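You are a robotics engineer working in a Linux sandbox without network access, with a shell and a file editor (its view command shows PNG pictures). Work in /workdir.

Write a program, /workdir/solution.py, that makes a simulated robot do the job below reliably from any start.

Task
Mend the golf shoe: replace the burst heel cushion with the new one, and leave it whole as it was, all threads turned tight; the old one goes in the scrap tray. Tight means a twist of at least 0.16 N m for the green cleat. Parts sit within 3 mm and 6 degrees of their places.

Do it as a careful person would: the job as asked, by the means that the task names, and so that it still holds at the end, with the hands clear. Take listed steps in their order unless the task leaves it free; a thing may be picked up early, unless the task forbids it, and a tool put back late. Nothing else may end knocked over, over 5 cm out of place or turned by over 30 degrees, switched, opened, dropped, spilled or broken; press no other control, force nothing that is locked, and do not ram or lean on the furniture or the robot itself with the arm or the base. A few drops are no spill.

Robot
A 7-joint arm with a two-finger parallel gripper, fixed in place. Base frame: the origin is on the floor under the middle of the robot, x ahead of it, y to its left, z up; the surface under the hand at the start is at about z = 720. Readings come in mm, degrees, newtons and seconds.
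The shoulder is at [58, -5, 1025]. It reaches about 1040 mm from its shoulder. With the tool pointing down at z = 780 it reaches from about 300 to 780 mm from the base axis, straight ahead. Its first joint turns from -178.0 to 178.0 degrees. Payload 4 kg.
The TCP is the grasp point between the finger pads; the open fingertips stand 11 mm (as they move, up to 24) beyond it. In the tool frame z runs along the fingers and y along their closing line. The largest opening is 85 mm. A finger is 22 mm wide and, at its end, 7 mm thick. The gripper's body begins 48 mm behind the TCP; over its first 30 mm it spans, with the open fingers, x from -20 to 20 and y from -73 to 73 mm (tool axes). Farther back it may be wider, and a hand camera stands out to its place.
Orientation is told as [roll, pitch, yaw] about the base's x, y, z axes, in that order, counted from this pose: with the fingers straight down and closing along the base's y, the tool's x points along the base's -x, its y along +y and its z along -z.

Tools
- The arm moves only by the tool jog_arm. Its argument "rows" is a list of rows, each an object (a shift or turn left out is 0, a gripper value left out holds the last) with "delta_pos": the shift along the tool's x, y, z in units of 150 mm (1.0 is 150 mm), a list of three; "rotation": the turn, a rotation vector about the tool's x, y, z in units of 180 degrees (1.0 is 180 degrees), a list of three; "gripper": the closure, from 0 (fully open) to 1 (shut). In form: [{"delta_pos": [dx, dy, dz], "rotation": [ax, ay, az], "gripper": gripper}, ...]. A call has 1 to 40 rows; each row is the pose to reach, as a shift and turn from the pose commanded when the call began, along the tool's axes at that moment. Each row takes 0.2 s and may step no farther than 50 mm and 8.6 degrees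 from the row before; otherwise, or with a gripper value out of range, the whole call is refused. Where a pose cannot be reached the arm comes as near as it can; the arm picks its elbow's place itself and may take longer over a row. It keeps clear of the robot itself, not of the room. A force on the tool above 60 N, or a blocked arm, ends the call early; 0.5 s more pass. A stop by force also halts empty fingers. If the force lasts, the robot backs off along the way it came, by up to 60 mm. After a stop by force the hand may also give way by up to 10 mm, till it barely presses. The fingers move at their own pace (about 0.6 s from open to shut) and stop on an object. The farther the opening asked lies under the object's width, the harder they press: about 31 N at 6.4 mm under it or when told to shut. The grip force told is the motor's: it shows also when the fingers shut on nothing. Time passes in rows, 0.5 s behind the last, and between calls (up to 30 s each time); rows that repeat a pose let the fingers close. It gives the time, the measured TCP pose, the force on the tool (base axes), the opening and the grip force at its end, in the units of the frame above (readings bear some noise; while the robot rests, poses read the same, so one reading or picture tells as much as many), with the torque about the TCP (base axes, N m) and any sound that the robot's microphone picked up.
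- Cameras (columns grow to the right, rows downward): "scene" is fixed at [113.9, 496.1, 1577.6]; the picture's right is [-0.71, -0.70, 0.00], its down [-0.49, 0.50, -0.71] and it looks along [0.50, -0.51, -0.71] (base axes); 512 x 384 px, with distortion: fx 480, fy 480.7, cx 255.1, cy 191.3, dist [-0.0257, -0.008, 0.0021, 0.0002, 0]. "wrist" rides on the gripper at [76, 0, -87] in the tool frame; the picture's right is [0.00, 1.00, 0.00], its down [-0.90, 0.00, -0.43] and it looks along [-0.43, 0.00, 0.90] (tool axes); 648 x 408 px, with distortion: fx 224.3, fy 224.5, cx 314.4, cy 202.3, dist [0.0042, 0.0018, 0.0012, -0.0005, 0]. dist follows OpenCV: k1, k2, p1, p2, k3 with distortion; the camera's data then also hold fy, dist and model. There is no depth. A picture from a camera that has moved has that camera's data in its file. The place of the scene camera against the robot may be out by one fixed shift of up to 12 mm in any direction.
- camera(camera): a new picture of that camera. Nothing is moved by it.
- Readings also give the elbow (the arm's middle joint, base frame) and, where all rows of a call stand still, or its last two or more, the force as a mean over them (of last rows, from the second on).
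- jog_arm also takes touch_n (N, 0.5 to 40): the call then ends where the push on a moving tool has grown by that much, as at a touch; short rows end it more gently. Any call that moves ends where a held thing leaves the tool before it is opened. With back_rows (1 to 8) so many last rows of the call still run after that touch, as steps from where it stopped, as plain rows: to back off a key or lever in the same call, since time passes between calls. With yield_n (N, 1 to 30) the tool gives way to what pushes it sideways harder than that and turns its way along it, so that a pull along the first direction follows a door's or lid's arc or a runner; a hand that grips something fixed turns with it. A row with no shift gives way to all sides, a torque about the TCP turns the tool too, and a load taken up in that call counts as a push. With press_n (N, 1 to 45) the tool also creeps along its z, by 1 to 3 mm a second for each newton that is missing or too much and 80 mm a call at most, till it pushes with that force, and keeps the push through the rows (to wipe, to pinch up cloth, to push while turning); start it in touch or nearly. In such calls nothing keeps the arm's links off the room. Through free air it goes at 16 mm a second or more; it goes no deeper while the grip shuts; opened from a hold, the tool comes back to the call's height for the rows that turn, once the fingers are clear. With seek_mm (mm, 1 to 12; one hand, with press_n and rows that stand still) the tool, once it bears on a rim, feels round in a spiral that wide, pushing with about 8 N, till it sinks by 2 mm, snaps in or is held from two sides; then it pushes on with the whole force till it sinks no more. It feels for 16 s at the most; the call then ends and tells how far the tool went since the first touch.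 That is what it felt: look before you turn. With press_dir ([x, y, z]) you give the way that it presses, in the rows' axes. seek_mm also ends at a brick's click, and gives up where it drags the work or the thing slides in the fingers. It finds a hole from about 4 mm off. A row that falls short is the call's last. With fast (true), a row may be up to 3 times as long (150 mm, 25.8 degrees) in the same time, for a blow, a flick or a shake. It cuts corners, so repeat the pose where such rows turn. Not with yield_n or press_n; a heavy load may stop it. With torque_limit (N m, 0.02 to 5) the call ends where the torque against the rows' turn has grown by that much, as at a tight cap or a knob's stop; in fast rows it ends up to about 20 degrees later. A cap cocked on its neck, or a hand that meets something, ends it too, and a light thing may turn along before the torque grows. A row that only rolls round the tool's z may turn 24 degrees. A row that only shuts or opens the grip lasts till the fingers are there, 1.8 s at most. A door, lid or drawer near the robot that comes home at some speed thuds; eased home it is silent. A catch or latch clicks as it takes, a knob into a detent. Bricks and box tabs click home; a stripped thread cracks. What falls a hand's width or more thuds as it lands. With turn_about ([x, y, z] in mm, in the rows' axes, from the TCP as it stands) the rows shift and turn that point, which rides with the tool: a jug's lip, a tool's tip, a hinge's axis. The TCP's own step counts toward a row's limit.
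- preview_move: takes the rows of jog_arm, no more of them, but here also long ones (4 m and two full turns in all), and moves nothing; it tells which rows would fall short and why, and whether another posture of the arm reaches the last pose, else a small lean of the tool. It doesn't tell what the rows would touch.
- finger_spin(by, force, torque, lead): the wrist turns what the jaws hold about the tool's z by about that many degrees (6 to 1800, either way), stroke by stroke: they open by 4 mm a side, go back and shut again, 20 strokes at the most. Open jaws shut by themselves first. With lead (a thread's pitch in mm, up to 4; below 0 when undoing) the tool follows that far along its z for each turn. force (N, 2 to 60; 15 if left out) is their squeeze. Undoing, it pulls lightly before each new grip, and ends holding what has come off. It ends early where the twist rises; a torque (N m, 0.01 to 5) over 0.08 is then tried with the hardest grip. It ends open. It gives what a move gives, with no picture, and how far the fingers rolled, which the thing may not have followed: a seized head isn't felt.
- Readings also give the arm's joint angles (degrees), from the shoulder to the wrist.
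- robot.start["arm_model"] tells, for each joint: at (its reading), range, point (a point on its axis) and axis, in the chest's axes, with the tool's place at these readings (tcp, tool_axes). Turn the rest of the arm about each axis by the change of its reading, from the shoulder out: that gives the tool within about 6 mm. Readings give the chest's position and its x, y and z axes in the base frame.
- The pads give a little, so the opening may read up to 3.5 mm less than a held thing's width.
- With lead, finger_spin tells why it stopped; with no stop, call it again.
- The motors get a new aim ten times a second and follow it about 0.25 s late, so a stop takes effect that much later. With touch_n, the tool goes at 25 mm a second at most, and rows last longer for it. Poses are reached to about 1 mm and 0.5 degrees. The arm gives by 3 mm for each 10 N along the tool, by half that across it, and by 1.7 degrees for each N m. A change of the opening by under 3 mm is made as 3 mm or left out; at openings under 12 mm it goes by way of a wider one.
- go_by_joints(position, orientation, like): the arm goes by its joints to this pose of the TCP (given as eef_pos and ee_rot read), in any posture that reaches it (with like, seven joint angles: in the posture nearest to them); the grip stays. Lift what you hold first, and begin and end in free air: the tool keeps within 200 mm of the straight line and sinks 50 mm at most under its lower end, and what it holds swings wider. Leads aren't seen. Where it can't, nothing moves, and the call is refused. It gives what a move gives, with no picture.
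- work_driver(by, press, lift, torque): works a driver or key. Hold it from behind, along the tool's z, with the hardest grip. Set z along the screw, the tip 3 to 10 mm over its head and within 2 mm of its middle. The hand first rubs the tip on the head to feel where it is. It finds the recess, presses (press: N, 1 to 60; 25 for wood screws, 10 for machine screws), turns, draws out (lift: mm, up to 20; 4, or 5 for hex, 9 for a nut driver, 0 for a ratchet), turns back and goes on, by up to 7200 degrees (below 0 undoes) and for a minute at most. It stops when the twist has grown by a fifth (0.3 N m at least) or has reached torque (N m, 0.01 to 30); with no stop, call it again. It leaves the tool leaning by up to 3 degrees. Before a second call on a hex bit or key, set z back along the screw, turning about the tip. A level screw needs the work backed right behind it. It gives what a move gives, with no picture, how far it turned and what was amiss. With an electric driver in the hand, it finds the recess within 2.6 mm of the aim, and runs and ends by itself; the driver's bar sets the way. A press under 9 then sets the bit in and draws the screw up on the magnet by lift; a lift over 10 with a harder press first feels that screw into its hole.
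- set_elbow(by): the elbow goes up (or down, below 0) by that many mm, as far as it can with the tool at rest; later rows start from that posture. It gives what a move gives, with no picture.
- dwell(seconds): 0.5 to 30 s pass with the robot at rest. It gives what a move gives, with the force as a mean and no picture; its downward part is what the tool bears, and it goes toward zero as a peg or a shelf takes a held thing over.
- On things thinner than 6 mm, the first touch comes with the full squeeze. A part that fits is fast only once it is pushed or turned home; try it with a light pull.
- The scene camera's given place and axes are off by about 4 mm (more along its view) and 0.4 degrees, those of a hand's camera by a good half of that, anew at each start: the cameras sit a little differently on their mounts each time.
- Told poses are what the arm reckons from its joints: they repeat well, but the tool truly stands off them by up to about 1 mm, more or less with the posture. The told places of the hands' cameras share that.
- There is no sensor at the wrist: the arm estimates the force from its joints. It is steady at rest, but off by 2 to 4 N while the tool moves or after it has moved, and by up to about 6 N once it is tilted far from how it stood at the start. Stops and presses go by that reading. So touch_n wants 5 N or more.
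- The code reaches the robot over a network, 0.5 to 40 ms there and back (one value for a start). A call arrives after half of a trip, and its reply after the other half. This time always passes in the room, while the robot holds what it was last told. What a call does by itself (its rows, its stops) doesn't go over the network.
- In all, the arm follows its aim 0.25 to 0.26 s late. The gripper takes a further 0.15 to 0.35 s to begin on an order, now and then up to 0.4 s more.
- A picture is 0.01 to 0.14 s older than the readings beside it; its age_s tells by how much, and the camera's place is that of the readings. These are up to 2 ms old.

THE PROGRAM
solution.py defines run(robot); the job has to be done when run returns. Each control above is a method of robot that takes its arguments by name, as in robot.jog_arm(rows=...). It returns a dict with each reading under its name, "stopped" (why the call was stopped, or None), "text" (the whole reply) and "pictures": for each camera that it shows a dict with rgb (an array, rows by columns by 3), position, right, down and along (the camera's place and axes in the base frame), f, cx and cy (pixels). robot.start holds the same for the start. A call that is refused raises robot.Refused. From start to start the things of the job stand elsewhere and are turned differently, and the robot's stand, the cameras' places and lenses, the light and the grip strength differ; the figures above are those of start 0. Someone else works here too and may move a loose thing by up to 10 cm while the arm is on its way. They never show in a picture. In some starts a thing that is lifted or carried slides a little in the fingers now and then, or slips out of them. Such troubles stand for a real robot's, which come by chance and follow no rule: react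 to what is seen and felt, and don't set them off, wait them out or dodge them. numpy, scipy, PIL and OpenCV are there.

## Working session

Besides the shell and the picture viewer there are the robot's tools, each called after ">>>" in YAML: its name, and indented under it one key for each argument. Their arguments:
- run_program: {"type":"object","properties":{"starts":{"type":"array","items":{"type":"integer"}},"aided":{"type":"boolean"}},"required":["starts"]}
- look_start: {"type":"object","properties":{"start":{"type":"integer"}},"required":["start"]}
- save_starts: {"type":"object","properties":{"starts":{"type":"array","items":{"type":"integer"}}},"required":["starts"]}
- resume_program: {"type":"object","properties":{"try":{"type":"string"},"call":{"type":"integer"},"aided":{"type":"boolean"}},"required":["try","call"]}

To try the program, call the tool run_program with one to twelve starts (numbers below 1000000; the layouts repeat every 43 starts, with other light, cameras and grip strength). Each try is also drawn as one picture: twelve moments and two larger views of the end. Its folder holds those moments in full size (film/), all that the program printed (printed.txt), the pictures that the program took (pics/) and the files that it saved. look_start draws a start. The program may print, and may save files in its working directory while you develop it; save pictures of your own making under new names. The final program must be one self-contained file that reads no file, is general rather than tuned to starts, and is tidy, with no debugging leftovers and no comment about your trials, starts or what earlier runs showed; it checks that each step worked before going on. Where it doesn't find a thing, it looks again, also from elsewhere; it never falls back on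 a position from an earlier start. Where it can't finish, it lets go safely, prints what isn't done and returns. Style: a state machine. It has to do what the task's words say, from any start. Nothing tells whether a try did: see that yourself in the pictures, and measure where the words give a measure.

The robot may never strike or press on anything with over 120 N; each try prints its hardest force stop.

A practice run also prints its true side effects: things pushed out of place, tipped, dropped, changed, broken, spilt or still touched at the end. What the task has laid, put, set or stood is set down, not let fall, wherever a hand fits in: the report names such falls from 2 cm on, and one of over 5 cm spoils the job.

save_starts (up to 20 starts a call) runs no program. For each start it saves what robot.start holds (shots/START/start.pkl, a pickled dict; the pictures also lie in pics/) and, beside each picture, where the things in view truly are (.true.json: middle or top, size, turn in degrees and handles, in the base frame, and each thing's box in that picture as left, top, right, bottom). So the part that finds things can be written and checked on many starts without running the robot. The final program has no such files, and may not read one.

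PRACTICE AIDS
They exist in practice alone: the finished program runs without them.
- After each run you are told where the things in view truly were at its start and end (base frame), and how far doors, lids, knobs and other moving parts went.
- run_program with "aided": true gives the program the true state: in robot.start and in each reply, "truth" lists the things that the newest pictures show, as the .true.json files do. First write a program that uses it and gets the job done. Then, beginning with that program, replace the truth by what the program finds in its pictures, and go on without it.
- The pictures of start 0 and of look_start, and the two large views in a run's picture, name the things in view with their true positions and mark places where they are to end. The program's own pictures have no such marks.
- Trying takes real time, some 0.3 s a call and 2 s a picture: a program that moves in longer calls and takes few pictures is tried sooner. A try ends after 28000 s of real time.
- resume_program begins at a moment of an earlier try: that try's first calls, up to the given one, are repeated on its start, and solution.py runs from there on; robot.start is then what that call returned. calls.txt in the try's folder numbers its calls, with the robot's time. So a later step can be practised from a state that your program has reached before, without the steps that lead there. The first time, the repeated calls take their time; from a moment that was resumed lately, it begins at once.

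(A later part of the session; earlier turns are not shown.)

>>> run_program:
  starts: [26,31,28,33,1,5,8,12,13,16,20,22]
  aided: true

```text
start 26: the program ran to its end; ended at 567 s after 286 calls; force stops 0; side effects: none; picture: runs/018_start26/film.png
truly, at the start (base frame, mm): new cushion middle [412.0, -500.0, 738.0], turned -22.0 degrees; orange heel wedge middle [601.0, -366.0, 868.0], turned -135.0 degrees; grey shank plate middle [586.0, -382.0, 881.0], turned -135.0 degrees; black heel tread middle [601.0, -366.0, 882.0], turned -135.0 degrees; green cleat middle [504.0, -433.0, 882.0], turned -135.0 degrees; green cleat middle [531.0, -459.0, 882.0], turned -135.0 degrees; green cleat middle [487.0, -476.0, 882.0], turned -135.0 degrees; green cleat middle [622.0, -344.0, 892.0], turned -135.0 degrees; green cleat middle [578.0, -388.0, 892.0], turned -135.0 degrees; scrap tray top [784.0, -217.0, 734.0], turned -135.0 degrees
truly, at the end (base frame, mm): orange heel wedge middle [600.0, -367.0, 868.0], turned -135.0 degrees; grey shank plate middle [288.0, -492.0, 736.0], turned 45.0 degrees; black heel tread middle [698.0, -86.0, 734.0], turned -135.0 degrees; green cleat middle [487.0, -476.0, 882.0], turned -135.0 degrees; green cleat middle [543.0, -237.0, 736.0], turned 45.0 degrees; green cleat middle [510.0, -271.0, 736.0], turned 45.0 degrees; golf shoe middle [554.0, -412.0, 813.0], turned -135.0 degrees; golf shoe board middle [529.0, -387.0, 725.0], turned -135.0 degrees; leaflet middle [541.0, -768.0, 853.0], turned -133.0 degrees
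Stopped: the shoe is not to be seen where it stood.
Not done: fit the shank plate.
Not done: fit the heel tread.
Not done: fit the front heel cleat.
Not done: fit the rear heel cleat.
Not done: tighten the front heel cleat.
Not done: tighten the rear heel cleat.
Not done: look in the tray for the burst cushion.
Not done: look over the heel's three layers.
find_shoe uns par | uns par | loc gra par DROP recover loc split loc gra par | loc gra par | loc gra | gra scrap check_scrap | loc gra par gra ins | gra ins | gra ins real 1150

start 31: the program ran to its end; ended at 639 s after 358 calls; force stops 0; side effects: none; picture: runs/018_start31/film.png
truly, at the start (base frame, mm): new cushion middle [691.0, -475.0, 738.0], turned 113.0 degrees; orange heel wedge middle [684.0, -184.0, 868.0], turned -90.0 degrees; grey shank plate middle [684.0, -206.0, 881.0], turned -90.0 degrees; black heel tread middle [684.0, -184.0, 882.0], turned -90.0 degrees; green cleat middle [662.0, -300.0, 882.0], turned -90.0 degrees; green cleat middle [700.0, -300.0, 882.0], turned -90.0 degrees; green cleat middle [681.0, -342.0, 882.0], turned -90.0 degrees; green cleat middle [683.0, -154.0, 892.0], turned -90.0 degrees; green cleat middle [683.0, -216.0, 892.0], turned -90.0 degrees; scrap tray top [708.0, 50.0, 734.0], turned -90.0 degrees
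truly, at the end (base frame, mm): orange heel wedge middle [685.0, -185.0, 868.0], turned -90.0 degrees; grey shank plate middle [552.0, -278.0, 736.0], turned 89.0 degrees; black heel tread middle [556.0, 94.0, 734.0], turned -90.0 degrees; green cleat middle [662.0, -300.0, 882.0], turned -90.0 degrees; green cleat middle [700.0, -300.0, 882.0], turned -90.0 degrees; green cleat middle [681.0, -342.0, 882.0], turned -90.0 degrees; green cleat middle [554.0, -121.0, 736.0], turned 90.0 degrees; green cleat middle [553.0, -169.0, 736.0], turned 90.0 degrees; burst heel cushion middle [708.0, 51.0, 742.0], turned -90.0 degrees; scrap tray top [708.0, 50.0, 734.0], turned -90.0 degrees; golf shoe middle [683.0, -249.0, 813.0], turned -90.0 degrees; golf shoe board middle [648.0, -250.0, 725.0], turned -90.0 degrees; scrap tray middle [708.0, 50.0, 742.0], turned -90.0 degrees
Stopped: the shoe is not to be seen where it stood.
Not done: fit the shank plate.
Not done: fit the heel tread.
Not done: fit the front heel cleat.
Not done: fit the rear heel cleat.
Not done: tighten the front heel cleat.
Not done: tighten the rear heel cleat.
Not done: look in the tray for the burst cushion.
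Not done: look over the heel's three layers.
find_shoe uns par | uns par | loc gra par DROP recover loc split loc gra par | loc gra par | loc gra | gra scrap check_scrap | loc gra par DROP recover loc gra par gra loc gra ins | gra ins | gra loc gra loc gra ins real 1203

start 28: the program ran to its end; ended at 418 s after 154 calls; force stops 0; side effects: none; picture: runs/018_start28/film.png
truly, at the start (base frame, mm): new cushion middle [653.0, -9.0, 738.0], turned -178.0 degrees; orange heel wedge middle [634.0, 216.0, 868.0], turned -90.0 degrees; grey shank plate middle [634.0, 194.0, 881.0], turned -90.0 degrees; black heel tread middle [634.0, 216.0, 882.0], turned -90.0 degrees; green cleat middle [612.0, 100.0, 882.0], turned -90.0 degrees; green cleat middle [650.0, 100.0, 882.0], turned -90.0 degrees; green cleat middle [631.0, 58.0, 882.0], turned -90.0 degrees; green cleat middle [633.0, 246.0, 892.0], turned -90.0 degrees; green cleat middle [633.0, 184.0, 892.0], turned -90.0 degrees; scrap tray top [658.0, 450.0, 734.0], turned -90.0 degrees
truly, at the end (base frame, mm): new cushion middle [653.0, -9.0, 738.0], turned -178.0 degrees; orange heel wedge middle [559.0, 170.0, 750.0], turned -96.0 degrees; grey shank plate middle [509.0, 126.0, 745.0], turned -92.0 degrees; black heel tread middle [508.0, 148.0, 746.0], turned -92.0 degrees; green cleat middle [612.0, 100.0, 882.0], turned -90.0 degrees; green cleat middle [650.0, 100.0, 882.0], turned -90.0 degrees; green cleat middle [631.0, 58.0, 882.0], turned -90.0 degrees; green cleat middle [504.0, 267.0, 736.0], turned 90.0 degrees; green cleat middle [504.0, 220.0, 736.0], turned 89.0 degrees; burst heel cushion middle [633.0, 215.0, 864.0], turned -90.0 degrees; scrap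 tray top [658.0, 450.0, 734.0], turned -90.0 degrees; golf shoe middle [633.0, 151.0, 813.0], turned -90.0 degrees; golf shoe board middle [598.0, 150.0, 725.0], turned -90.0 degrees; leaflet middle [872.0, -152.0, 853.0], turned -88.0 degrees; scrap tray middle [658.0, 450.0, 742.0], turned -90.0 degrees
Stopped: no headway in the state 'locate'.
Not done: set aside the heel tread.
Not done: set aside the shank plate.
Not done: set aside the heel wedge.
Not done: scrap the burst cushion.
Not done: fit the new cushion.
Not done: fit the heel wedge.
Not done: fit the shank plate.
Not done: fit the heel tread.
Not done: fit the front heel cleat.
Not done: fit the rear heel cleat.
Not done: tighten the front heel cleat.
Not done: tighten the rear heel cleat.
Not done: look in the tray for the burst cushion.
Not done: look over the heel's three layers.
find_shoe uns par | uns par | loc gra par DROP recover loc split loc gra loc gra loc gra loc gra loc gra loc gra loc gra loc gra real 860

start 33: the program ran to its end; ended at 617 s after 257 calls; force stops 0; side effects: none; picture: runs/018_start33/film.png
truly, at the start (base frame, mm): new cushion middle [701.0, -121.0, 738.0], turned 135.0 degrees; orange heel wedge middle [634.0, 116.0, 868.0], turned -90.0 degrees; grey shank plate middle [634.0, 94.0, 881.0], turned -90.0 degrees; black heel tread middle [634.0, 116.0, 882.0], turned -90.0 degrees; green cleat middle [612.0, 0.0, 882.0], turned -90.0 degrees; green cleat middle [650.0, 0.0, 882.0], turned -90.0 degrees; green cleat middle [631.0, -42.0, 882.0], turned -90.0 degrees; green cleat middle [633.0, 146.0, 892.0], turned -90.0 degrees; green cleat middle [633.0, 84.0, 892.0], turned -90.0 degrees; scrap tray top [658.0, 350.0, 734.0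], turned -90.0 degrees; golf shoe middle [633.0, 51.0, 813.0], turned -90.0 degrees; golf shoe board middle [598.0, 50.0, 725.0], turned -90.0 degrees
truly, at the end (base frame, mm): new cushion middle [471.0, 217.0, 738.0], turned -91.0 degrees; orange heel wedge middle [503.0, 12.0, 737.0], turned -90.0 degrees; grey shank plate middle [503.0, -10.0, 750.0], turned -90.0 degrees; black heel tread middle [503.0, 12.0, 751.0], turned -90.0 degrees; green cleat middle [612.0, 0.0, 882.0], turned -90.0 degrees; green cleat middle [650.0, 0.0, 882.0], turned -90.0 degrees; green cleat middle [631.0, -42.0, 882.0], turned -90.0 degrees; green cleat middle [504.0, 155.0, 736.0], turned 89.0 degrees; green cleat middle [503.0, 98.0, 736.0], turned 89.0 degrees; burst heel cushion middle [659.0, 350.0, 742.0], turned -90.0 degrees; scrap tray top [658.0, 350.0, 734.0], turned -90.0 degrees; golf shoe middle [633.0, 51.0, 813.0], turned -90.0 degrees; golf shoe board middle [598.0, 50.0, 725.0], turned -90.0 degrees; scrap tray middle [658.0, 350.0, 742.0], turned -90.0 degrees
Stopped: no headway in the state 'park'.
Not done: fit the new cushion.
Not done: fit the heel's three layers.
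Not done: fit the front heel cleat.
Not done: fit the rear heel cleat.
Not done: tighten the front heel cleat.
Not done: tighten the rear heel cleat.
Not done: look in the tray for the burst cushion.
Not done: look over the heel's three layers.
find_shoe uns par | uns par | loc gra par DROP recover loc gra par | gra scrap check_scrap | loc gra par DROP recover loc gra par par par par par par par real 1253

start 1: the program ran to its end; ended at 302 s after 88 calls; force stops 0; side effects: none; picture: runs/018_start1/film.png
truly, at the start (base frame, mm): new cushion middle [609.0, -248.0, 738.0], turned 176.0 degrees; orange heel wedge middle [634.0, 16.0, 868.0], turned -90.0 degrees; grey shank plate middle [634.0, -6.0, 881.0], turned -90.0 degrees; black heel tread middle [634.0, 16.0, 882.0], turned -90.0 degrees; green cleat middle [612.0, -100.0, 882.0], turned -90.0 degrees; green cleat middle [650.0, -100.0, 882.0], turned -90.0 degrees; green cleat middle [631.0, -142.0, 882.0], turned -90.0 degrees; green cleat middle [633.0, 46.0, 892.0], turned -90.0 degrees; green cleat middle [633.0, -16.0, 892.0], turned -90.0 degrees; scrap tray top [658.0, 250.0, 734.0], turned -90.0 degrees
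truly, at the end (base frame, mm): new cushion middle [609.0, -248.0, 738.0], turned 176.0 degrees; orange heel wedge middle [532.0, -10.0, 760.0], turned -76.0 degrees; grey shank plate middle [507.0, -27.0, 748.0], turned -98.0 degrees; black heel tread middle [510.0, -9.0, 743.0], turned -95.0 degrees; green cleat middle [612.0, -100.0, 882.0], turned -90.0 degrees; green cleat middle [650.0, -100.0, 882.0], turned -90.0 degrees; green cleat middle [631.0, -142.0, 882.0], turned -90.0 degrees; green cleat middle [503.0, 68.0, 736.0], turned 89.0 degrees; green cleat middle [502.0, 20.0, 736.0], turned 90.0 degrees; burst heel cushion middle [633.0, 15.0, 864.0], turned -90.0 degrees; scrap tray top [658.0, 250.0, 734.0], turned -90.0 degrees; golf shoe middle [633.0, -49.0, 813.0], turned -90.0 degrees; golf shoe board middle [598.0, -50.0, 725.0], turned -90.0 degrees; scrap tray middle [658.0, 250.0, 742.0], turned -90.0 degrees
Stopped: there is no room to grip the heel tread.
Not done: set aside the heel tread.
Not done: set aside the shank plate.
Not done: set aside the heel wedge.
Not done: scrap the burst cushion.
Not done: fit the new cushion.
Not done: fit the heel wedge.
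Not done: fit the shank plate.
Not done: fit the heel tread.
Not done: fit the front heel cleat.
Not done: fit the rear heel cleat.
Not done: tighten the front heel cleat.
Not done: tighten the rear heel cleat.
Not done: look in the tray for the burst cushion.
Not done: look over the heel's three layers.
find_shoe uns par | uns par | loc gra par DROP recover loc split loc gra real 735

start 5: the program ran to its end; ended at 557 s after 304 calls; force stops 0; side effects: none; picture: runs/018_start5/film.png
truly, at the start (base frame, mm): new cushion middle [554.0, -215.0, 738.0], turned 7.0 degrees; orange heel wedge middle [634.0, 16.0, 868.0], turned -90.0 degrees; grey shank plate middle [634.0, -6.0, 881.0], turned -90.0 degrees; black heel tread middle [634.0, 16.0, 882.0], turned -90.0 degrees; green cleat middle [612.0, -100.0, 882.0], turned -90.0 degrees; green cleat middle [650.0, -100.0, 882.0], turned -90.0 degrees; green cleat middle [631.0, -142.0, 882.0], turned -90.0 degrees; green cleat middle [633.0, 46.0, 892.0], turned -90.0 degrees; green cleat middle [633.0, -16.0, 892.0], turned -90.0 degrees; scrap tray top [658.0, 250.0, 734.0], turned -90.0 degrees; golf shoe middle [633.0, -49.0, 813.0], turned -90.0 degrees
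truly, at the end (base frame, mm): orange heel wedge middle [634.0, 16.0, 868.0], turned -90.0 degrees; grey shank plate middle [501.0, -296.0, 736.0], turned 90.0 degrees; black heel tread middle [505.0, 295.0, 734.0], turned -90.0 degrees; green cleat middle [612.0, -100.0, 882.0], turned -90.0 degrees; green cleat middle [650.0, -100.0, 882.0], turned -90.0 degrees; green cleat middle [631.0, -142.0, 882.0], turned -90.0 degrees; green cleat middle [504.0, 69.0, 736.0], turned 90.0 degrees; green cleat middle [504.0, 7.0, 736.0], turned 89.0 degrees; burst heel cushion middle [658.0, 250.0, 742.0], turned -90.0 degrees; scrap tray top [658.0, 250.0, 734.0], turned -90.0 degrees; golf shoe middle [633.0, -49.0, 813.0], turned -90.0 degrees; golf shoe board middle [598.0, -50.0, 725.0], turned -90.0 degrees; leaflet middle [886.0, -353.0, 853.0], turned -91.0 degrees
Stopped: the shoe is not to be seen where it stood.
Not done: fit the shank plate.
Not done: fit the heel tread.
Not done: fit the front heel cleat.
Not done: fit the rear heel cleat.
Not done: tighten the front heel cleat.
Not done: tighten the rear heel cleat.
Not done: look in the tray for the burst cushion.
Not done: look over the heel's three layers.
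find_shoe uns par | uns par | loc gra par DROP recover loc split loc gra par | loc gra par | loc gra | gra scrap DROP recover loc gra scrap check_scrap | loc gra par gra ins | gra ins | gra ins real 1145

start 8: the program ran to its end; ended at 619 s after 340 calls; force stops 0; side effects: none; picture: runs/018_start8/film.png
truly, at the start (base frame, mm): new cushion middle [652.0, -316.0, 738.0], turned -105.0 degrees; orange heel wedge middle [684.0, -34.0, 868.0], turned -90.0 degrees; grey shank plate middle [684.0, -56.0, 881.0], turned -90.0 degrees; black heel tread middle [684.0, -34.0, 882.0], turned -90.0 degrees; green cleat middle [662.0, -150.0, 882.0], turned -90.0 degrees; green cleat middle [700.0, -150.0, 882.0], turned -90.0 degrees; green cleat middle [681.0, -192.0, 882.0], turned -90.0 degrees; green cleat middle [683.0, -4.0, 892.0], turned -90.0 degrees; green cleat middle [683.0, -66.0, 892.0], turned -90.0 degrees; scrap tray top [708.0, 200.0, 734.0], turned -90.0 degrees; golf shoe middle [683.0, -99.0, 813.0], turned -90.0 degrees; golf shoe board middle [648.0, -100.0, 725.0], turned -90.0 degrees
truly, at the end (base frame, mm): new cushion middle [683.0, -34.0, 864.0], turned -90.0 degrees; orange heel wedge middle [670.0, -79.0, 889.0], turned -93.0 degrees; grey shank plate middle [666.0, -104.0, 899.0], turned -91.0 degrees; black heel tread middle [555.0, 245.0, 734.0], turned -91.0 degrees; green cleat middle [662.0, -150.0, 882.0], turned -90.0 degrees; green cleat middle [700.0, -150.0, 882.0], turned -90.0 degrees; green cleat middle [681.0, -192.0, 882.0], turned -90.0 degrees; green cleat middle [553.0, 16.0, 736.0], turned 90.0 degrees; green cleat middle [553.0, -43.0, 736.0], turned 89.0 degrees; burst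 heel cushion middle [708.0, 202.0, 742.0], turned -90.0 degrees; scrap tray top [708.0, 200.0, 734.0], turned -90.0 degrees; golf shoe middle [683.0, -99.0, 813.0], turned -90.0 degrees; golf shoe board middle [648.0, -100.0, 725.0], turned -90.0 degrees; leaflet middle [912.0, -368.0, 853.0], turned -89.0 degrees; scrap tray middle [708.0, 200.0, 742.0], turned -90.0 degrees
Stopped: no headway in the state 'locate'.
Not done: set aside the shank plate.
Not done: set aside the heel wedge.
Not done: fit the heel wedge.
Not done: fit the shank plate.
Not done: fit the heel tread.
Not done: fit the front heel cleat.
Not done: fit the rear heel cleat.
Not done: tighten the front heel cleat.
Not done: tighten the rear heel cleat.
Not done: look in the tray for the burst cushion.
Not done: look over the heel's three layers.
find_shoe uns par | uns par | loc gra par | gra scrap check_scrap | loc gra ins | gra ins DROP recover loc split loc gra par | loc gra loc gra loc gra loc gra loc gra loc gra loc gra loc gra real 1199

start 12: the program ran to its end; ended at 460 s after 215 calls; force stops 0; side effects: none; picture: runs/018_start12/film.png
truly, at the start (base frame, mm): new cushion middle [582.0, -325.0, 738.0], turned 177.0 degrees; orange heel wedge middle [634.0, -84.0, 868.0], turned -90.0 degrees; grey shank plate middle [634.0, -106.0, 881.0], turned -90.0 degrees; black heel tread middle [634.0, -84.0, 882.0], turned -90.0 degrees; green cleat middle [612.0, -200.0, 882.0], turned -90.0 degrees; green cleat middle [650.0, -200.0, 882.0], turned -90.0 degrees; green cleat middle [631.0, -242.0, 882.0], turned -90.0 degrees; green cleat middle [633.0, -54.0, 892.0], turned -90.0 degrees; green cleat middle [633.0, -116.0, 892.0], turned -90.0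 degrees; scrap tray top [658.0, 150.0, 734.0], turned -90.0 degrees; golf shoe middle [633.0, -149.0, 813.0], turned -90.0 degrees
truly, at the end (base frame, mm): new cushion middle [634.0, -85.0, 864.0], turned 90.0 degrees; orange heel wedge middle [505.0, -178.0, 737.0], turned -96.0 degrees; grey shank plate middle [503.0, -199.0, 750.0], turned -96.0 degrees; black heel tread middle [505.0, -178.0, 751.0], turned -96.0 degrees; green cleat middle [612.0, -200.0, 882.0], turned -90.0 degrees; green cleat middle [650.0, -200.0, 882.0], turned -90.0 degrees; green cleat middle [631.0, -242.0, 882.0], turned -90.0 degrees; green cleat middle [502.0, -33.0, 736.0], turned 90.0 degrees; green cleat middle [502.0, -94.0, 736.0], turned 90.0 degrees; burst heel cushion middle [658.0, 150.0, 742.0], turned -90.0 degrees; scrap tray top [658.0, 150.0, 734.0], turned -90.0 degrees; golf shoe middle [633.0, -149.0, 813.0], turned -90.0 degrees; golf shoe board middle [598.0, -150.0, 725.0], turned -90.0 degrees; scrap tray middle [658.0, 150.0, 742.0], turned -90.0 degrees
Stopped: there is no room to grip the heel tread.
Not done: set aside the heel tread.
Not done: set aside the shank plate.
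Not done: set aside the heel wedge.
Not done: fit the heel wedge.
Not done: fit the shank plate.
Not done: fit the heel tread.
Not done: fit the front heel cleat.
Not done: fit the rear heel cleat.
Not done: tighten the front heel cleat.
Not done: tighten the rear heel cleat.
Not done: look in the tray for the burst cushion.
Not done: look over the heel's three layers.
find_shoe uns par | uns par | loc gra par | gra scrap check_scrap | loc gra par gra ins | gra ins DROP recover loc split loc gra loc gra loc gra real 1018

start 13: the program ran to its end; ended at 599 s after 327 calls; force stops 0; side effects: none; picture: runs/018_start13/film.png
truly, at the start (base frame, mm): new cushion middle [636.0, -122.0, 738.0], turned 19.0 degrees; orange heel wedge middle [634.0, 116.0, 868.0], turned -90.0 degrees; grey shank plate middle [634.0, 94.0, 881.0], turned -90.0 degrees; black heel tread middle [634.0, 116.0, 882.0], turned -90.0 degrees; green cleat middle [612.0, 0.0, 882.0], turned -90.0 degrees; green cleat middle [650.0, 0.0, 882.0], turned -90.0 degrees; green cleat middle [631.0, -42.0, 882.0], turned -90.0 degrees; green cleat middle [633.0, 146.0, 892.0], turned -90.0 degrees; green cleat middle [633.0, 84.0, 892.0], turned -90.0 degrees; scrap tray top [658.0, 350.0, 734.0], turned -90.0 degrees
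truly, at the end (base frame, mm): new cushion middle [634.0, 115.0, 864.0], turned 90.0 degrees; orange heel wedge middle [540.0, 40.0, 737.0], turned -111.0 degrees; grey shank plate middle [485.0, 35.0, 745.0], turned -114.0 degrees; black heel tread middle [506.0, 396.0, 734.0], turned -89.0 degrees; green cleat middle [612.0, 0.0, 882.0], turned -90.0 degrees; green cleat middle [650.0, 0.0, 882.0], turned -90.0 degrees; green cleat middle [631.0, -42.0, 882.0], turned -90.0 degrees; green cleat middle [503.0, 168.0, 736.0], turned 90.0 degrees; green cleat middle [503.0, 120.0, 736.0], turned 90.0 degrees; burst heel cushion middle [659.0, 350.0, 742.0], turned 90.0 degrees; scrap tray top [658.0, 350.0, 734.0], turned -90.0 degrees; golf shoe middle [633.0, 51.0, 813.0], turned -90.0 degrees; golf shoe board middle [598.0, 50.0, 725.0], turned -90.0 degrees
Stopped: no headway in the state 'locate'.
Not done: set aside the shank plate.
Not done: set aside the heel wedge.
Not done: fit the heel wedge.
Not done: fit the shank plate.
Not done: fit the heel tread.
Not done: fit the front heel cleat.
Not done: fit the rear heel cleat.
Not done: tighten the front heel cleat.
Not done: tighten the rear heel cleat.
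Not done: look in the tray for the burst cushion.
Not done: look over the heel's three layers.
find_shoe uns par | uns par | loc gra par | gra scrap recover loc gra scrap check_scrap | loc gra par gra ins | gra ins DROP recover loc split loc gra par | loc gra loc gra loc gra loc gra loc gra loc gra loc gra loc gra real 1219

start 16: the program ran to its end; ended at 572 s after 311 calls; force stops 0; side effects: none; picture: runs/018_start16/film.png
truly, at the start (base frame, mm): new cushion middle [575.0, -242.0, 738.0], turned -122.0 degrees; orange heel wedge middle [634.0, 16.0, 868.0], turned -90.0 degrees; grey shank plate middle [634.0, -6.0, 881.0], turned -90.0 degrees; black heel tread middle [634.0, 16.0, 882.0], turned -90.0 degrees; green cleat middle [612.0, -100.0, 882.0], turned -90.0 degrees; green cleat middle [650.0, -100.0, 882.0], turned -90.0 degrees; green cleat middle [631.0, -142.0, 882.0], turned -90.0 degrees; green cleat middle [633.0, 46.0, 892.0], turned -90.0 degrees; green cleat middle [633.0, -16.0, 892.0], turned -90.0 degrees; scrap tray top [658.0, 250.0, 734.0], turned -90.0 degrees; golf shoe middle [633.0, -49.0, 813.0], turned -90.0 degrees
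truly, at the end (base frame, mm): orange heel wedge middle [635.0, 15.0, 868.0], turned -90.0 degrees; grey shank plate middle [562.0, -344.0, 736.0], turned 90.0 degrees; black heel tread middle [504.0, -222.0, 734.0], turned -90.0 degrees; green cleat middle [612.0, -100.0, 882.0], turned -90.0 degrees; green cleat middle [650.0, -100.0, 882.0], turned -90.0 degrees; green cleat middle [631.0, -142.0, 882.0], turned -90.0 degrees; green cleat middle [503.0, 66.0, 736.0], turned 89.0 degrees; green cleat middle [503.0, 7.0, 736.0], turned 90.0 degrees; burst heel cushion middle [658.0, 249.0, 742.0], turned -90.0 degrees; scrap tray top [658.0, 250.0, 734.0], turned -90.0 degrees; golf shoe middle [633.0, -49.0, 813.0], turned -90.0 degrees; leaflet middle [868.0, -345.0, 853.0], turned -92.0 degrees; golf shoe board middle [598.0, -50.0, 725.0], turned -90.0 degrees
Stopped: the shoe is not to be seen where it stood.
Not done: fit the shank plate.
Not done: fit the heel tread.
Not done: fit the front heel cleat.
Not done: fit the rear heel cleat.
Not done: tighten the front heel cleat.
Not done: tighten the rear heel cleat.
Not done: look in the tray for the burst cushion.
Not done: look over the heel's three layers.
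find_shoe uns par | uns par | loc gra par | gra scrap check_scrap | loc gra par gra ins | gra ins DROP recover loc split loc gra par par | loc gra par | loc gra | gra ins | gra ins real 1172

start 20: the program ran to its end; ended at 535 s after 279 calls; force stops 0; side effects: none; picture: runs/018_start20/film.png
truly, at the start (base frame, mm): new cushion middle [637.0, -353.0, 738.0], turned -176.0 degrees; orange heel wedge middle [634.0, -84.0, 868.0], turned -90.0 degrees; grey shank plate middle [634.0, -106.0, 881.0], turned -90.0 degrees; black heel tread middle [634.0, -84.0, 882.0], turned -90.0 degrees; green cleat middle [612.0, -200.0, 882.0], turned -90.0 degrees; green cleat middle [650.0, -200.0, 882.0], turned -90.0 degrees; green cleat middle [631.0, -242.0, 882.0], turned -90.0 degrees; green cleat middle [633.0, -54.0, 892.0], turned -90.0 degrees; green cleat middle [633.0, -116.0, 892.0], turned -90.0 degrees; scrap tray top [658.0, 150.0, 734.0], turned -90.0 degrees
truly, at the end (base frame, mm): orange heel wedge middle [634.0, -85.0, 868.0], turned -90.0 degrees; grey shank plate middle [502.0, -395.0, 736.0], turned 90.0 degrees; black heel tread middle [504.0, 193.0, 734.0], turned -90.0 degrees; green cleat middle [631.0, -242.0, 882.0], turned -90.0 degrees; green cleat middle [503.0, -32.0, 736.0], turned 90.0 degrees; green cleat middle [503.0, -81.0, 736.0], turned 90.0 degrees; burst heel cushion middle [658.0, 150.0, 742.0], turned -90.0 degrees; scrap tray top [658.0, 150.0, 734.0], turned -90.0 degrees; golf shoe middle [633.0, -149.0, 813.0], turned -90.0 degrees; golf shoe board middle [598.0, -150.0, 725.0], turned -90.0 degrees; leaflet middle [877.0, -451.0, 853.0], turned -92.0 degrees
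Stopped: the shoe is not to be seen where it stood.
Not done: fit the shank plate.
Not done: fit the heel tread.
Not done: fit the front heel cleat.
Not done: fit the rear heel cleat.
Not done: tighten the front heel cleat.
Not done: tighten the rear heel cleat.
Not done: look in the tray for the burst cushion.
Not done: look over the heel's three layers.
find_shoe uns par | uns par | loc gra par | gra scrap check_scrap | loc gra ins | gra ins recover loc split loc gra par | loc gra par | loc gra | gra ins | gra ins real 1103

start 22: the program ran to its end; ended at 154 s after 36 calls; force stops 0; side effects: none; picture: runs/018_start22/film.png
truly, at the start (base frame, mm): new cushion middle [700.0, -117.0, 738.0], turned 55.0 degrees; orange heel wedge middle [634.0, 116.0, 868.0], turned -90.0 degrees; grey shank plate middle [634.0, 94.0, 881.0], turned -90.0 degrees; black heel tread middle [634.0, 116.0, 882.0], turned -90.0 degrees; green cleat middle [612.0, 0.0, 882.0], turned -90.0 degrees; green cleat middle [650.0, 0.0, 882.0], turned -90.0 degrees; green cleat middle [631.0, -42.0, 882.0], turned -90.0 degrees; green cleat middle [633.0, 146.0, 892.0], turned -90.0 degrees; green cleat middle [633.0, 84.0, 892.0], turned -90.0 degrees; scrap tray top [658.0, 350.0, 734.0], turned -90.0 degrees; golf shoe middle [633.0, 51.0, 813.0], turned -90.0 degrees
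truly, at the end (base frame, mm): new cushion middle [700.0, -117.0, 738.0], turned 55.0 degrees; orange heel wedge middle [634.0, 116.0, 868.0], turned -90.0 degrees; grey shank plate middle [634.0, 94.0, 881.0], turned -90.0 degrees; black heel tread middle [634.0, 116.0, 882.0], turned -90.0 degrees; green cleat middle [612.0, 0.0, 882.0], turned -90.0 degrees; green cleat middle [650.0, 0.0, 882.0], turned -90.0 degrees; green cleat middle [631.0, -42.0, 882.0], turned -90.0 degrees; green cleat middle [594.0, 153.0, 752.0], turned -79.0 degrees; green cleat middle [633.0, 84.0, 892.0], turned -90.0 degrees; scrap tray top [658.0, 350.0, 734.0], turned -90.0 degrees; golf shoe middle [633.0, 51.0, 813.0], turned -90.0 degrees; golf shoe board middle [598.0, 50.0, 725.0], turned -90.0 degrees; scrap tray middle [658.0, 350.0, 742.0], turned -90.0 degrees
Stopped: there is no room to grip the rear heel cleat.
Not done: unscrew the rear heel cleat.
Not done: unscrew the front heel cleat.
Not done: set aside the heel's three layers.
Not done: scrap the burst cushion.
Not done: fit the new cushion.
Not done: fit the heel's three layers.
Not done: fit the front heel cleat.
Not done: fit the rear heel cleat.
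Not done: tighten the front heel cleat.
Not done: tighten the rear heel cleat.
Not done: look in the tray for the burst cushion.
Not done: look over the heel's three layers.
find_shoe uns par DROP recover loc gra real 360
```

```bash
cd /workdir && ls && wc -l src/* && cat src/a_base.py src/b_vision.py
```

```text
bak
dev
mont.py
pics
runs
shots
solution.py
src
start0
tab.py
  104 src/a_base.py
  236 src/b_vision.py
  199 src/c_shapes.py
  137 src/d_arm.py
  178 src/e_bench.py
  157 src/f_worker.py
  314 src/g_job.py
 1325 total
"""Replace the burst heel cushion of a golf shoe.

The job is a state machine (class Job).  Things are located with the wrist camera, by
fitting their outlines to the edges in its pictures.  Units are mm, degrees and newtons.
A pose is a 4 x 4 matrix.  The shoe's frame lies on the heel seat midway between the two
studs, with x toward the toe; a part's frame lies in the middle of its underside.
"""
import contextlib
import itertools
import math
from collections import Counter, namedtuple
from dataclasses import dataclass
from typing import Callable

import cv2
import numpy as np
from scipy.interpolate import PchipInterpolator
from scipy.optimize import least_squares
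from scipy.spatial.transform import Rotation


class Trouble(Exception):
    """A step cannot be finished."""


class Blocked(Exception):
    """The arm has met something, or could not reach its pose."""


class Lost(Exception):
    """The thing that was held has left the fingers."""


# ---------------------------------------------------------------- poses

def pose(position=(0, 0, 0), yaw=0.0):
    """An upright frame at this position, turned by yaw."""
    return twist([*position, 0, 0, yaw])


def twist(step):
    """The pose given by a shift and a rotation vector."""
    frame = np.eye(4)
    frame[:3, :3] = Rotation.from_rotvec(step[3:], degrees=True).as_matrix()
    frame[:3, 3] = step[:3]
    return frame


def untwist(frame):
    return np.r_[frame[:3, 3], Rotation.from_matrix(frame[:3, :3]).as_rotvec(degrees=True)]


def inverse(frame):
    return np.linalg.inv(frame)


def apply(frame, points):
    return np.asarray(points, float) @ frame[:3, :3].T + frame[:3, 3]


def raised(frame, height):
    return pose((0, 0, height)) @ frame


def wrap(angle, period=360.0):
    return (angle + period / 2) % period - period / 2


def heading(frame):
    """The direction of a frame's x axis, seen from above."""
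    return math.degrees(math.atan2(frame[1, 0], frame[0, 0]))


def slant(frame):
    """The angle between a frame's z axis and the vertical."""
    return math.degrees(math.acos(min(1.0, abs(frame[2, 2]))))


def level(frame):
    """The upright frame with the same place and heading."""
    return pose(frame[:3, 3], heading(frame))


def apart(first, second):
    """The distance between two frames, seen from above."""
    return float(np.linalg.norm(first[:2, 3] - second[:2, 3]))


DOWN = np.diag([-1.0, 1.0, -1.0, 1.0])


def hand_pose(position, yaw, lean=0.0):
    """The tool pointing down; a positive lean moves the wrist toward the camera's side."""
    return pose(position, yaw) @ DOWN @ twist([0, 0, 0, 0, -lean, 0])


def hand_yaw(tool):
    return math.degrees(math.atan2(-tool[0, 1], tool[1, 1]))


def fingertip(width):
    """How far the fingertips stand beyond the TCP at this opening."""
    return math.sqrt(57.15 ** 2 - max(width / 2 - 5, 0) ** 2) - 32.3


# ---------------------------------------------------------------- outlines

class Outline:
    """Edge points of a thing with their outward normals.

    `tones` are colour weights under which the inside is the brighter side.  Where a wall
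    of height `drops` faces the camera, its foot is the edge that is seen.
    """

    def __init__(self, points, normals, tones, drops):
        self.points, self.normals, self.tones, self.drops = points, normals, tones, drops

    @classmethod
    def of(cls, corners, z, tone, drop=0.0, step=2.0, closed=True):
        """The edges along a counter-clockwise polygon at height z."""
        corners = np.asarray(corners, float)
        ends = np.roll(corners, -1, axis=0) if closed else corners[1:]
        points, normals = [], []
        for start, end in zip(corners, ends):
            side = end - start
            length = np.linalg.norm(side)
            count = max(1, round(length / step))
            points += [(*(start + side * (i + 0.5) / count), z) for i in range(count)]
            normals += [(side[1] / length, -side[0] / length, 0.0)] * count
        count = len(points)
        return cls(np.array(points), np.array(normals), np.tile(tone, (count, 1)), np.full(count, drop))

    def __add__(self, other):
        return Outline(*(np.concatenate(pair) for pair in zip(self.fields(), other.fields())))

    def fields(self):
        return self.points, self.normals, self.tones, self.drops

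    def moved(self, frame):
        return Outline(apply(frame, self.points), self.normals @ frame[:3, :3].T, self.tones, self.drops)

    def where(self, keep):
        return Outline(*(field[keep] for field in self.fields()))


def arc(centre, radius, start=0.0, end=360.0, count=17):
    angles = np.radians(np.linspace(start, end, count))
    return np.c_[np.cos(angles), np.sin(angles)] * radius + centre


def hole(centre, radius):
    return arc(centre, radius)[:0:-1]


def rounded_box(length, width, radius):
    x, y = length / 2 - radius, width / 2 - radius
    centres = [(x, y), (-x, y), (-x, -y), (x, -y)]
    return np.vstack([arc(centre, radius, 90 * i, 90 * i + 90, 6) for i, centre in enumerate(centres)])


def curve(knots, step=2.0):
    """A smooth line through the knots."""
    knots = np.asarray(knots, float)
    run = np.r_[0, np.cumsum(np.linalg.norm(np.diff(knots, axis=0), axis=1))]
    return PchipInterpolator(run, knots)(np.linspace(0, run[-1], round(run[-1] / step) + 1))


# ---------------------------------------------------------------- pictures

class View:
    """A picture and the pose of its camera; for the wrist camera also the hand's state."""

    def __init__(self, picture, camera, tool=None, width=None):
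        self.rgb = cv2.GaussianBlur(picture["rgb"].astype(np.float32), (0, 0), 0.6)
        self.rgb *= 120.0 / max(float(self.rgb[:len(self.rgb) * 2 // 3].mean()), 1.0)
        self.lens = np.array([[picture["f"], 0, picture["cx"]],
                              [0, picture.get("fy", picture["f"]), picture["cy"]], [0, 0, 1.0]])
        self.dist = np.array(picture.get("dist", [0] * 5), float)
        self.camera, self.tool, self.width = camera, tool, width

    def project(self, local):
        """Pixels of points given in the camera's frame."""
        x, y = np.moveaxis(np.clip(local[..., :2] / np.maximum(local[..., 2:], 1.0), -2, 2), -1, 0)
        k1, k2, p1, p2, k3 = self.dist
        r = x * x + y * y
        gain = 1 + r * (k1 + r * (k2 + r * k3))
        bent = np.stack([x * gain + 2 * p1 * x * y + p2 * (r + 2 * x * x),
                         y * gain + p1 * (r + 2 * y * y) + 2 * p2 * x * y], axis=-1)
        return bent * np.diag(self.lens)[:2] + self.lens[:2, 2]

    def pixels(self, points):
        return self.project(apply(inverse(self.camera), points))

    def on_level(self, pixels, z):
        """Where the rays through these pixels meet the level z."""
        flat = cv2.undistortPoints(np.reshape(pixels, (-1, 1, 2)).astype(float), self.lens, self.dist)[:, 0]
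        rays = np.c_[flat, np.ones(len(flat))] @ self.camera[:3, :3].T
        eye = self.camera[:3, 3]
        return eye + rays * ((z - eye[2]) / np.minimum(rays[:, 2:], -0.05))

    def sample(self, pixels):
        pixels = pixels.astype(np.float32)
        return cv2.remap(self.rgb, pixels[..., 0], pixels[..., 1], cv2.INTER_CUBIC, borderMode=cv2.BORDER_REPLICATE)

    def sees(self, points):
        """Which points are in the picture and not behind the hand."""
        pixels = self.pixels(points)
        seen = np.all((pixels > 4) & (pixels < np.array(self.rgb.shape[1::-1]) - 5), axis=-1)
        if self.tool is None:
            return seen
        eye = apply(inverse(self.tool), self.camera[:3, 3])
        rays = apply(inverse(self.tool), points) - eye
        rays[np.abs(rays) < 1e-6] = 1e-6
        half, tip = self.width / 2, fingertip(self.width)
        front = eye + rays * ((20 - eye[0]) / np.minimum(rays[..., :1], -1e-6))
        y, z = np.abs(front[..., 1]), front[..., 2]
        seen &= z > -50.5
        seen &= (y < 0.7 * half - 1) | (z > tip - 56)
        seen &= (y < 0.8 * half + 4) | (z > tip - 42 - 0.62 * np.maximum(y - 0.8 * half - 18, 0))
        for inner, outer, end in ((half - 1, half + 9, tip + 1), (half + 6, half + 18, tip - 5)):
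            for side in (-1, 1):
                box = np.array([[-12, side * inner, tip - 45], [12, side * outer, end]])
                low, high = (box[0] - eye) / rays, (box[1] - eye) / rays
                enter, leave = np.minimum(low, high).max(axis=-1), np.maximum(low, high).min(axis=-1)
                seen &= (enter > leave) | (enter > 1)
        return seen

    def plan(self, frame, half, cell):
        """The picture laid flat on the frame's plane, and which of its cells are seen."""
        ticks = np.arange(-half, half + 1) * cell
        x, y = np.meshgrid(ticks, ticks)
        points = apply(frame, np.dstack([x, y, np.zeros_like(x)]))
        return self.sample(self.pixels(points)), self.sees(points)

    def blobs(self, test, least=6):
        """The middles (pixels) and areas of the patches whose colour passes the test."""
        mask = test(*np.moveaxis(self.rgb + 8, -1, 0)).astype(np.uint8)
        _, _, stats, middles = cv2.connectedComponentsWithStats(mask)
        areas = stats[1:, cv2.CC_STAT_AREA]
        return middles[1:][areas >= least], areas[areas >= least]


Fit = namedtuple("Fit", "pose support seen")


def find_edges(view, outline, frame, reach):
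    """Look across the outline, lying at this pose, for the picture's edges.

    Gives the points that are in view, their normals in the picture, the edge's pixels and
    the edge's contrast.
    """
    eye = apply(inverse(frame), view.camera[:3, 3])
    points = outline.points.copy()
    points[:, 2] -= outline.drops * (np.sum((eye - points) * outline.normals, axis=1) > 0)
    keep = view.sees(apply(frame, points))
    points, normals, tones = points[keep], outline.normals[keep], outline.tones[keep]
    if not len(points):
        return points, np.zeros((0, 2)), np.zeros((0, 2)), np.zeros(0)
    pixels = view.pixels(apply(frame, points))
    along = view.pixels(apply(frame, points + 0.1 * np.cross(normals, [0, 0, 1]))) - pixels
    across = along[:, ::-1] * [1, -1] / (np.linalg.norm(along, axis=1, keepdims=True) + 1e-9)
    outward = view.pixels(apply(frame, points + 0.1 * normals)) - pixels
    across *= np.sign(np.sum(across * outward, axis=1, keepdims=True))
    steps = np.arange(-reach - 1.5, reach + 1.6, 0.5)
    colours = view.sample(pixels[:, None] + steps[:, None] * across[:, None])
    profile = np.einsum("nsc,nc->ns", colours, tones)
    fall = profile[:, :-4] - profile[:, 4:]
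    middle = fall[:, 1:-1]
    peaks = (middle >= fall[:, :-2]) & (middle >= fall[:, 2:]) & (middle > 0)
    merit = peaks * np.sqrt(np.maximum(middle, 0)) * np.exp(-0.5 * (steps[3:-3] / reach) ** 2)
    rows, best = np.arange(len(points)), merit.argmax(axis=1) + 1
    before, peak, after = fall[rows, best - 1], fall[rows, best], fall[rows, best + 1]
    offset = steps[best + 2] + 0.25 * np.clip((after - before) / np.maximum(2 * peak - before - after, 1e-6), -1, 1)
    return points, across, pixels + offset[:, None] * across, peak * (merit.max(axis=1) > 0)


def adjust(outline, views, place, spread, reaches=(4, 3, 2, 2, 1.5)):
    """Fit the parameters of `place`, which gives the outline's pose in each view.

    `spread` says how far each parameter may stand from zero.  Gives the parameters, the
    share of the outline in view that lies on edges, and the share that is in view.
    """
    spread = np.asarray(spread, float)
    values = np.zeros(len(spread))
    for reach in reaches:
        edges = [find_edges(view, outline, frame, reach) for view, frame in zip(views, place(values))]
        contrast = np.concatenate([edge[3] for edge in edges])
        if len(contrast) < 12:
            return values, 0.0, 0.0

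        def misses(trial):
            return np.concatenate([np.sum((view.pixels(apply(frame, points)) - pixels) * across, axis=1)
                                   for view, frame, (points, across, pixels, _) in zip(views, place(trial), edges)])

        miss = misses(values)
        slopes = np.array([(misses(values + 0.01 * unit) - miss) / 0.01 for unit in np.eye(len(values))]).T
        change = np.zeros(len(values))
        for scale in (reach / 2, reach / 3, reach / 4):
            weights = np.clip(contrast / 14, 0, 1) ** 2 / (1 + ((miss + slopes @ change) / scale) ** 2)
            weighted = slopes.T * weights
            change = -np.linalg.solve(weighted @ slopes + np.diag(spread ** -2), weighted @ miss + values / spread ** 2)
        values = values + change
    on_edge = (np.abs(miss + slopes @ change) < 0.8) & (contrast > 5)
    return values, float(on_edge.mean()), len(contrast) / len(outline.points) / len(views)


def refine(outline, views, frame, spread, **options):
    """Fit a thing's pose, starting from `frame`; `spread` is per axis of shift and turn."""
    values, support, seen = adjust(outline, views, lambda step: [frame @ twist(step)] * len(views),
                                   np.maximum(spread, 1e-3), **options)
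    return Fit(frame @ twist(values), support, seen)


def search(outline, view, frame, radius, yaws, cell, count=3):
    """The poses around `frame`, in its plane, at which the outline matches the picture best."""
    top = np.median(outline.points[:, 2])
    outline = outline.where(np.abs(outline.points[:, 2] - top) < 1.5)
    size = int(np.linalg.norm(outline.points[:, :2], axis=1).max() / cell) + 2
    span = int(radius / cell) + 1
    colours, seen = view.plan(frame @ pose((0, 0, top)), span + size, cell)
    tone = cv2.GaussianBlur(colours @ outline.tones[0].astype(np.float32), (0, 0), 0.9)
    slope = -np.dstack([cv2.Sobel(tone, cv2.CV_32F, 1, 0), cv2.Sobel(tone, cv2.CV_32F, 0, 1)]) / 8
    slope *= (seen / (np.linalg.norm(slope, axis=2) + 4))[..., None].astype(np.float32)
    scores = []
    for yaw in yaws:
        turned = outline.moved(pose(yaw=yaw))
        columns, rows = (np.rint(turned.points[:, :2] / cell).astype(int) + size).T
        stencil = np.zeros((2 * size + 1, 2 * size + 1, 2), np.float32)
        np.add.at(stencil, (rows, columns), turned.normals[:, :2])
        scores.append(cv2.matchTemplate(slope, stencil, cv2.TM_CCORR))
    score, turn = np.max(scores, axis=0), np.argmax(scores, axis=0)
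    found = []
    for _ in range(count):
        row, column = np.unravel_index(score.argmax(), score.shape)
        if score[row, column] <= 0:
            break
        found.append(frame @ pose(((column - span) * cell, (row - span) * cell, 0), yaws[turn[row, column]]))
        cv2.circle(score, (int(column), int(row)), max(2, size // 3), 0, -1)
    return found
```

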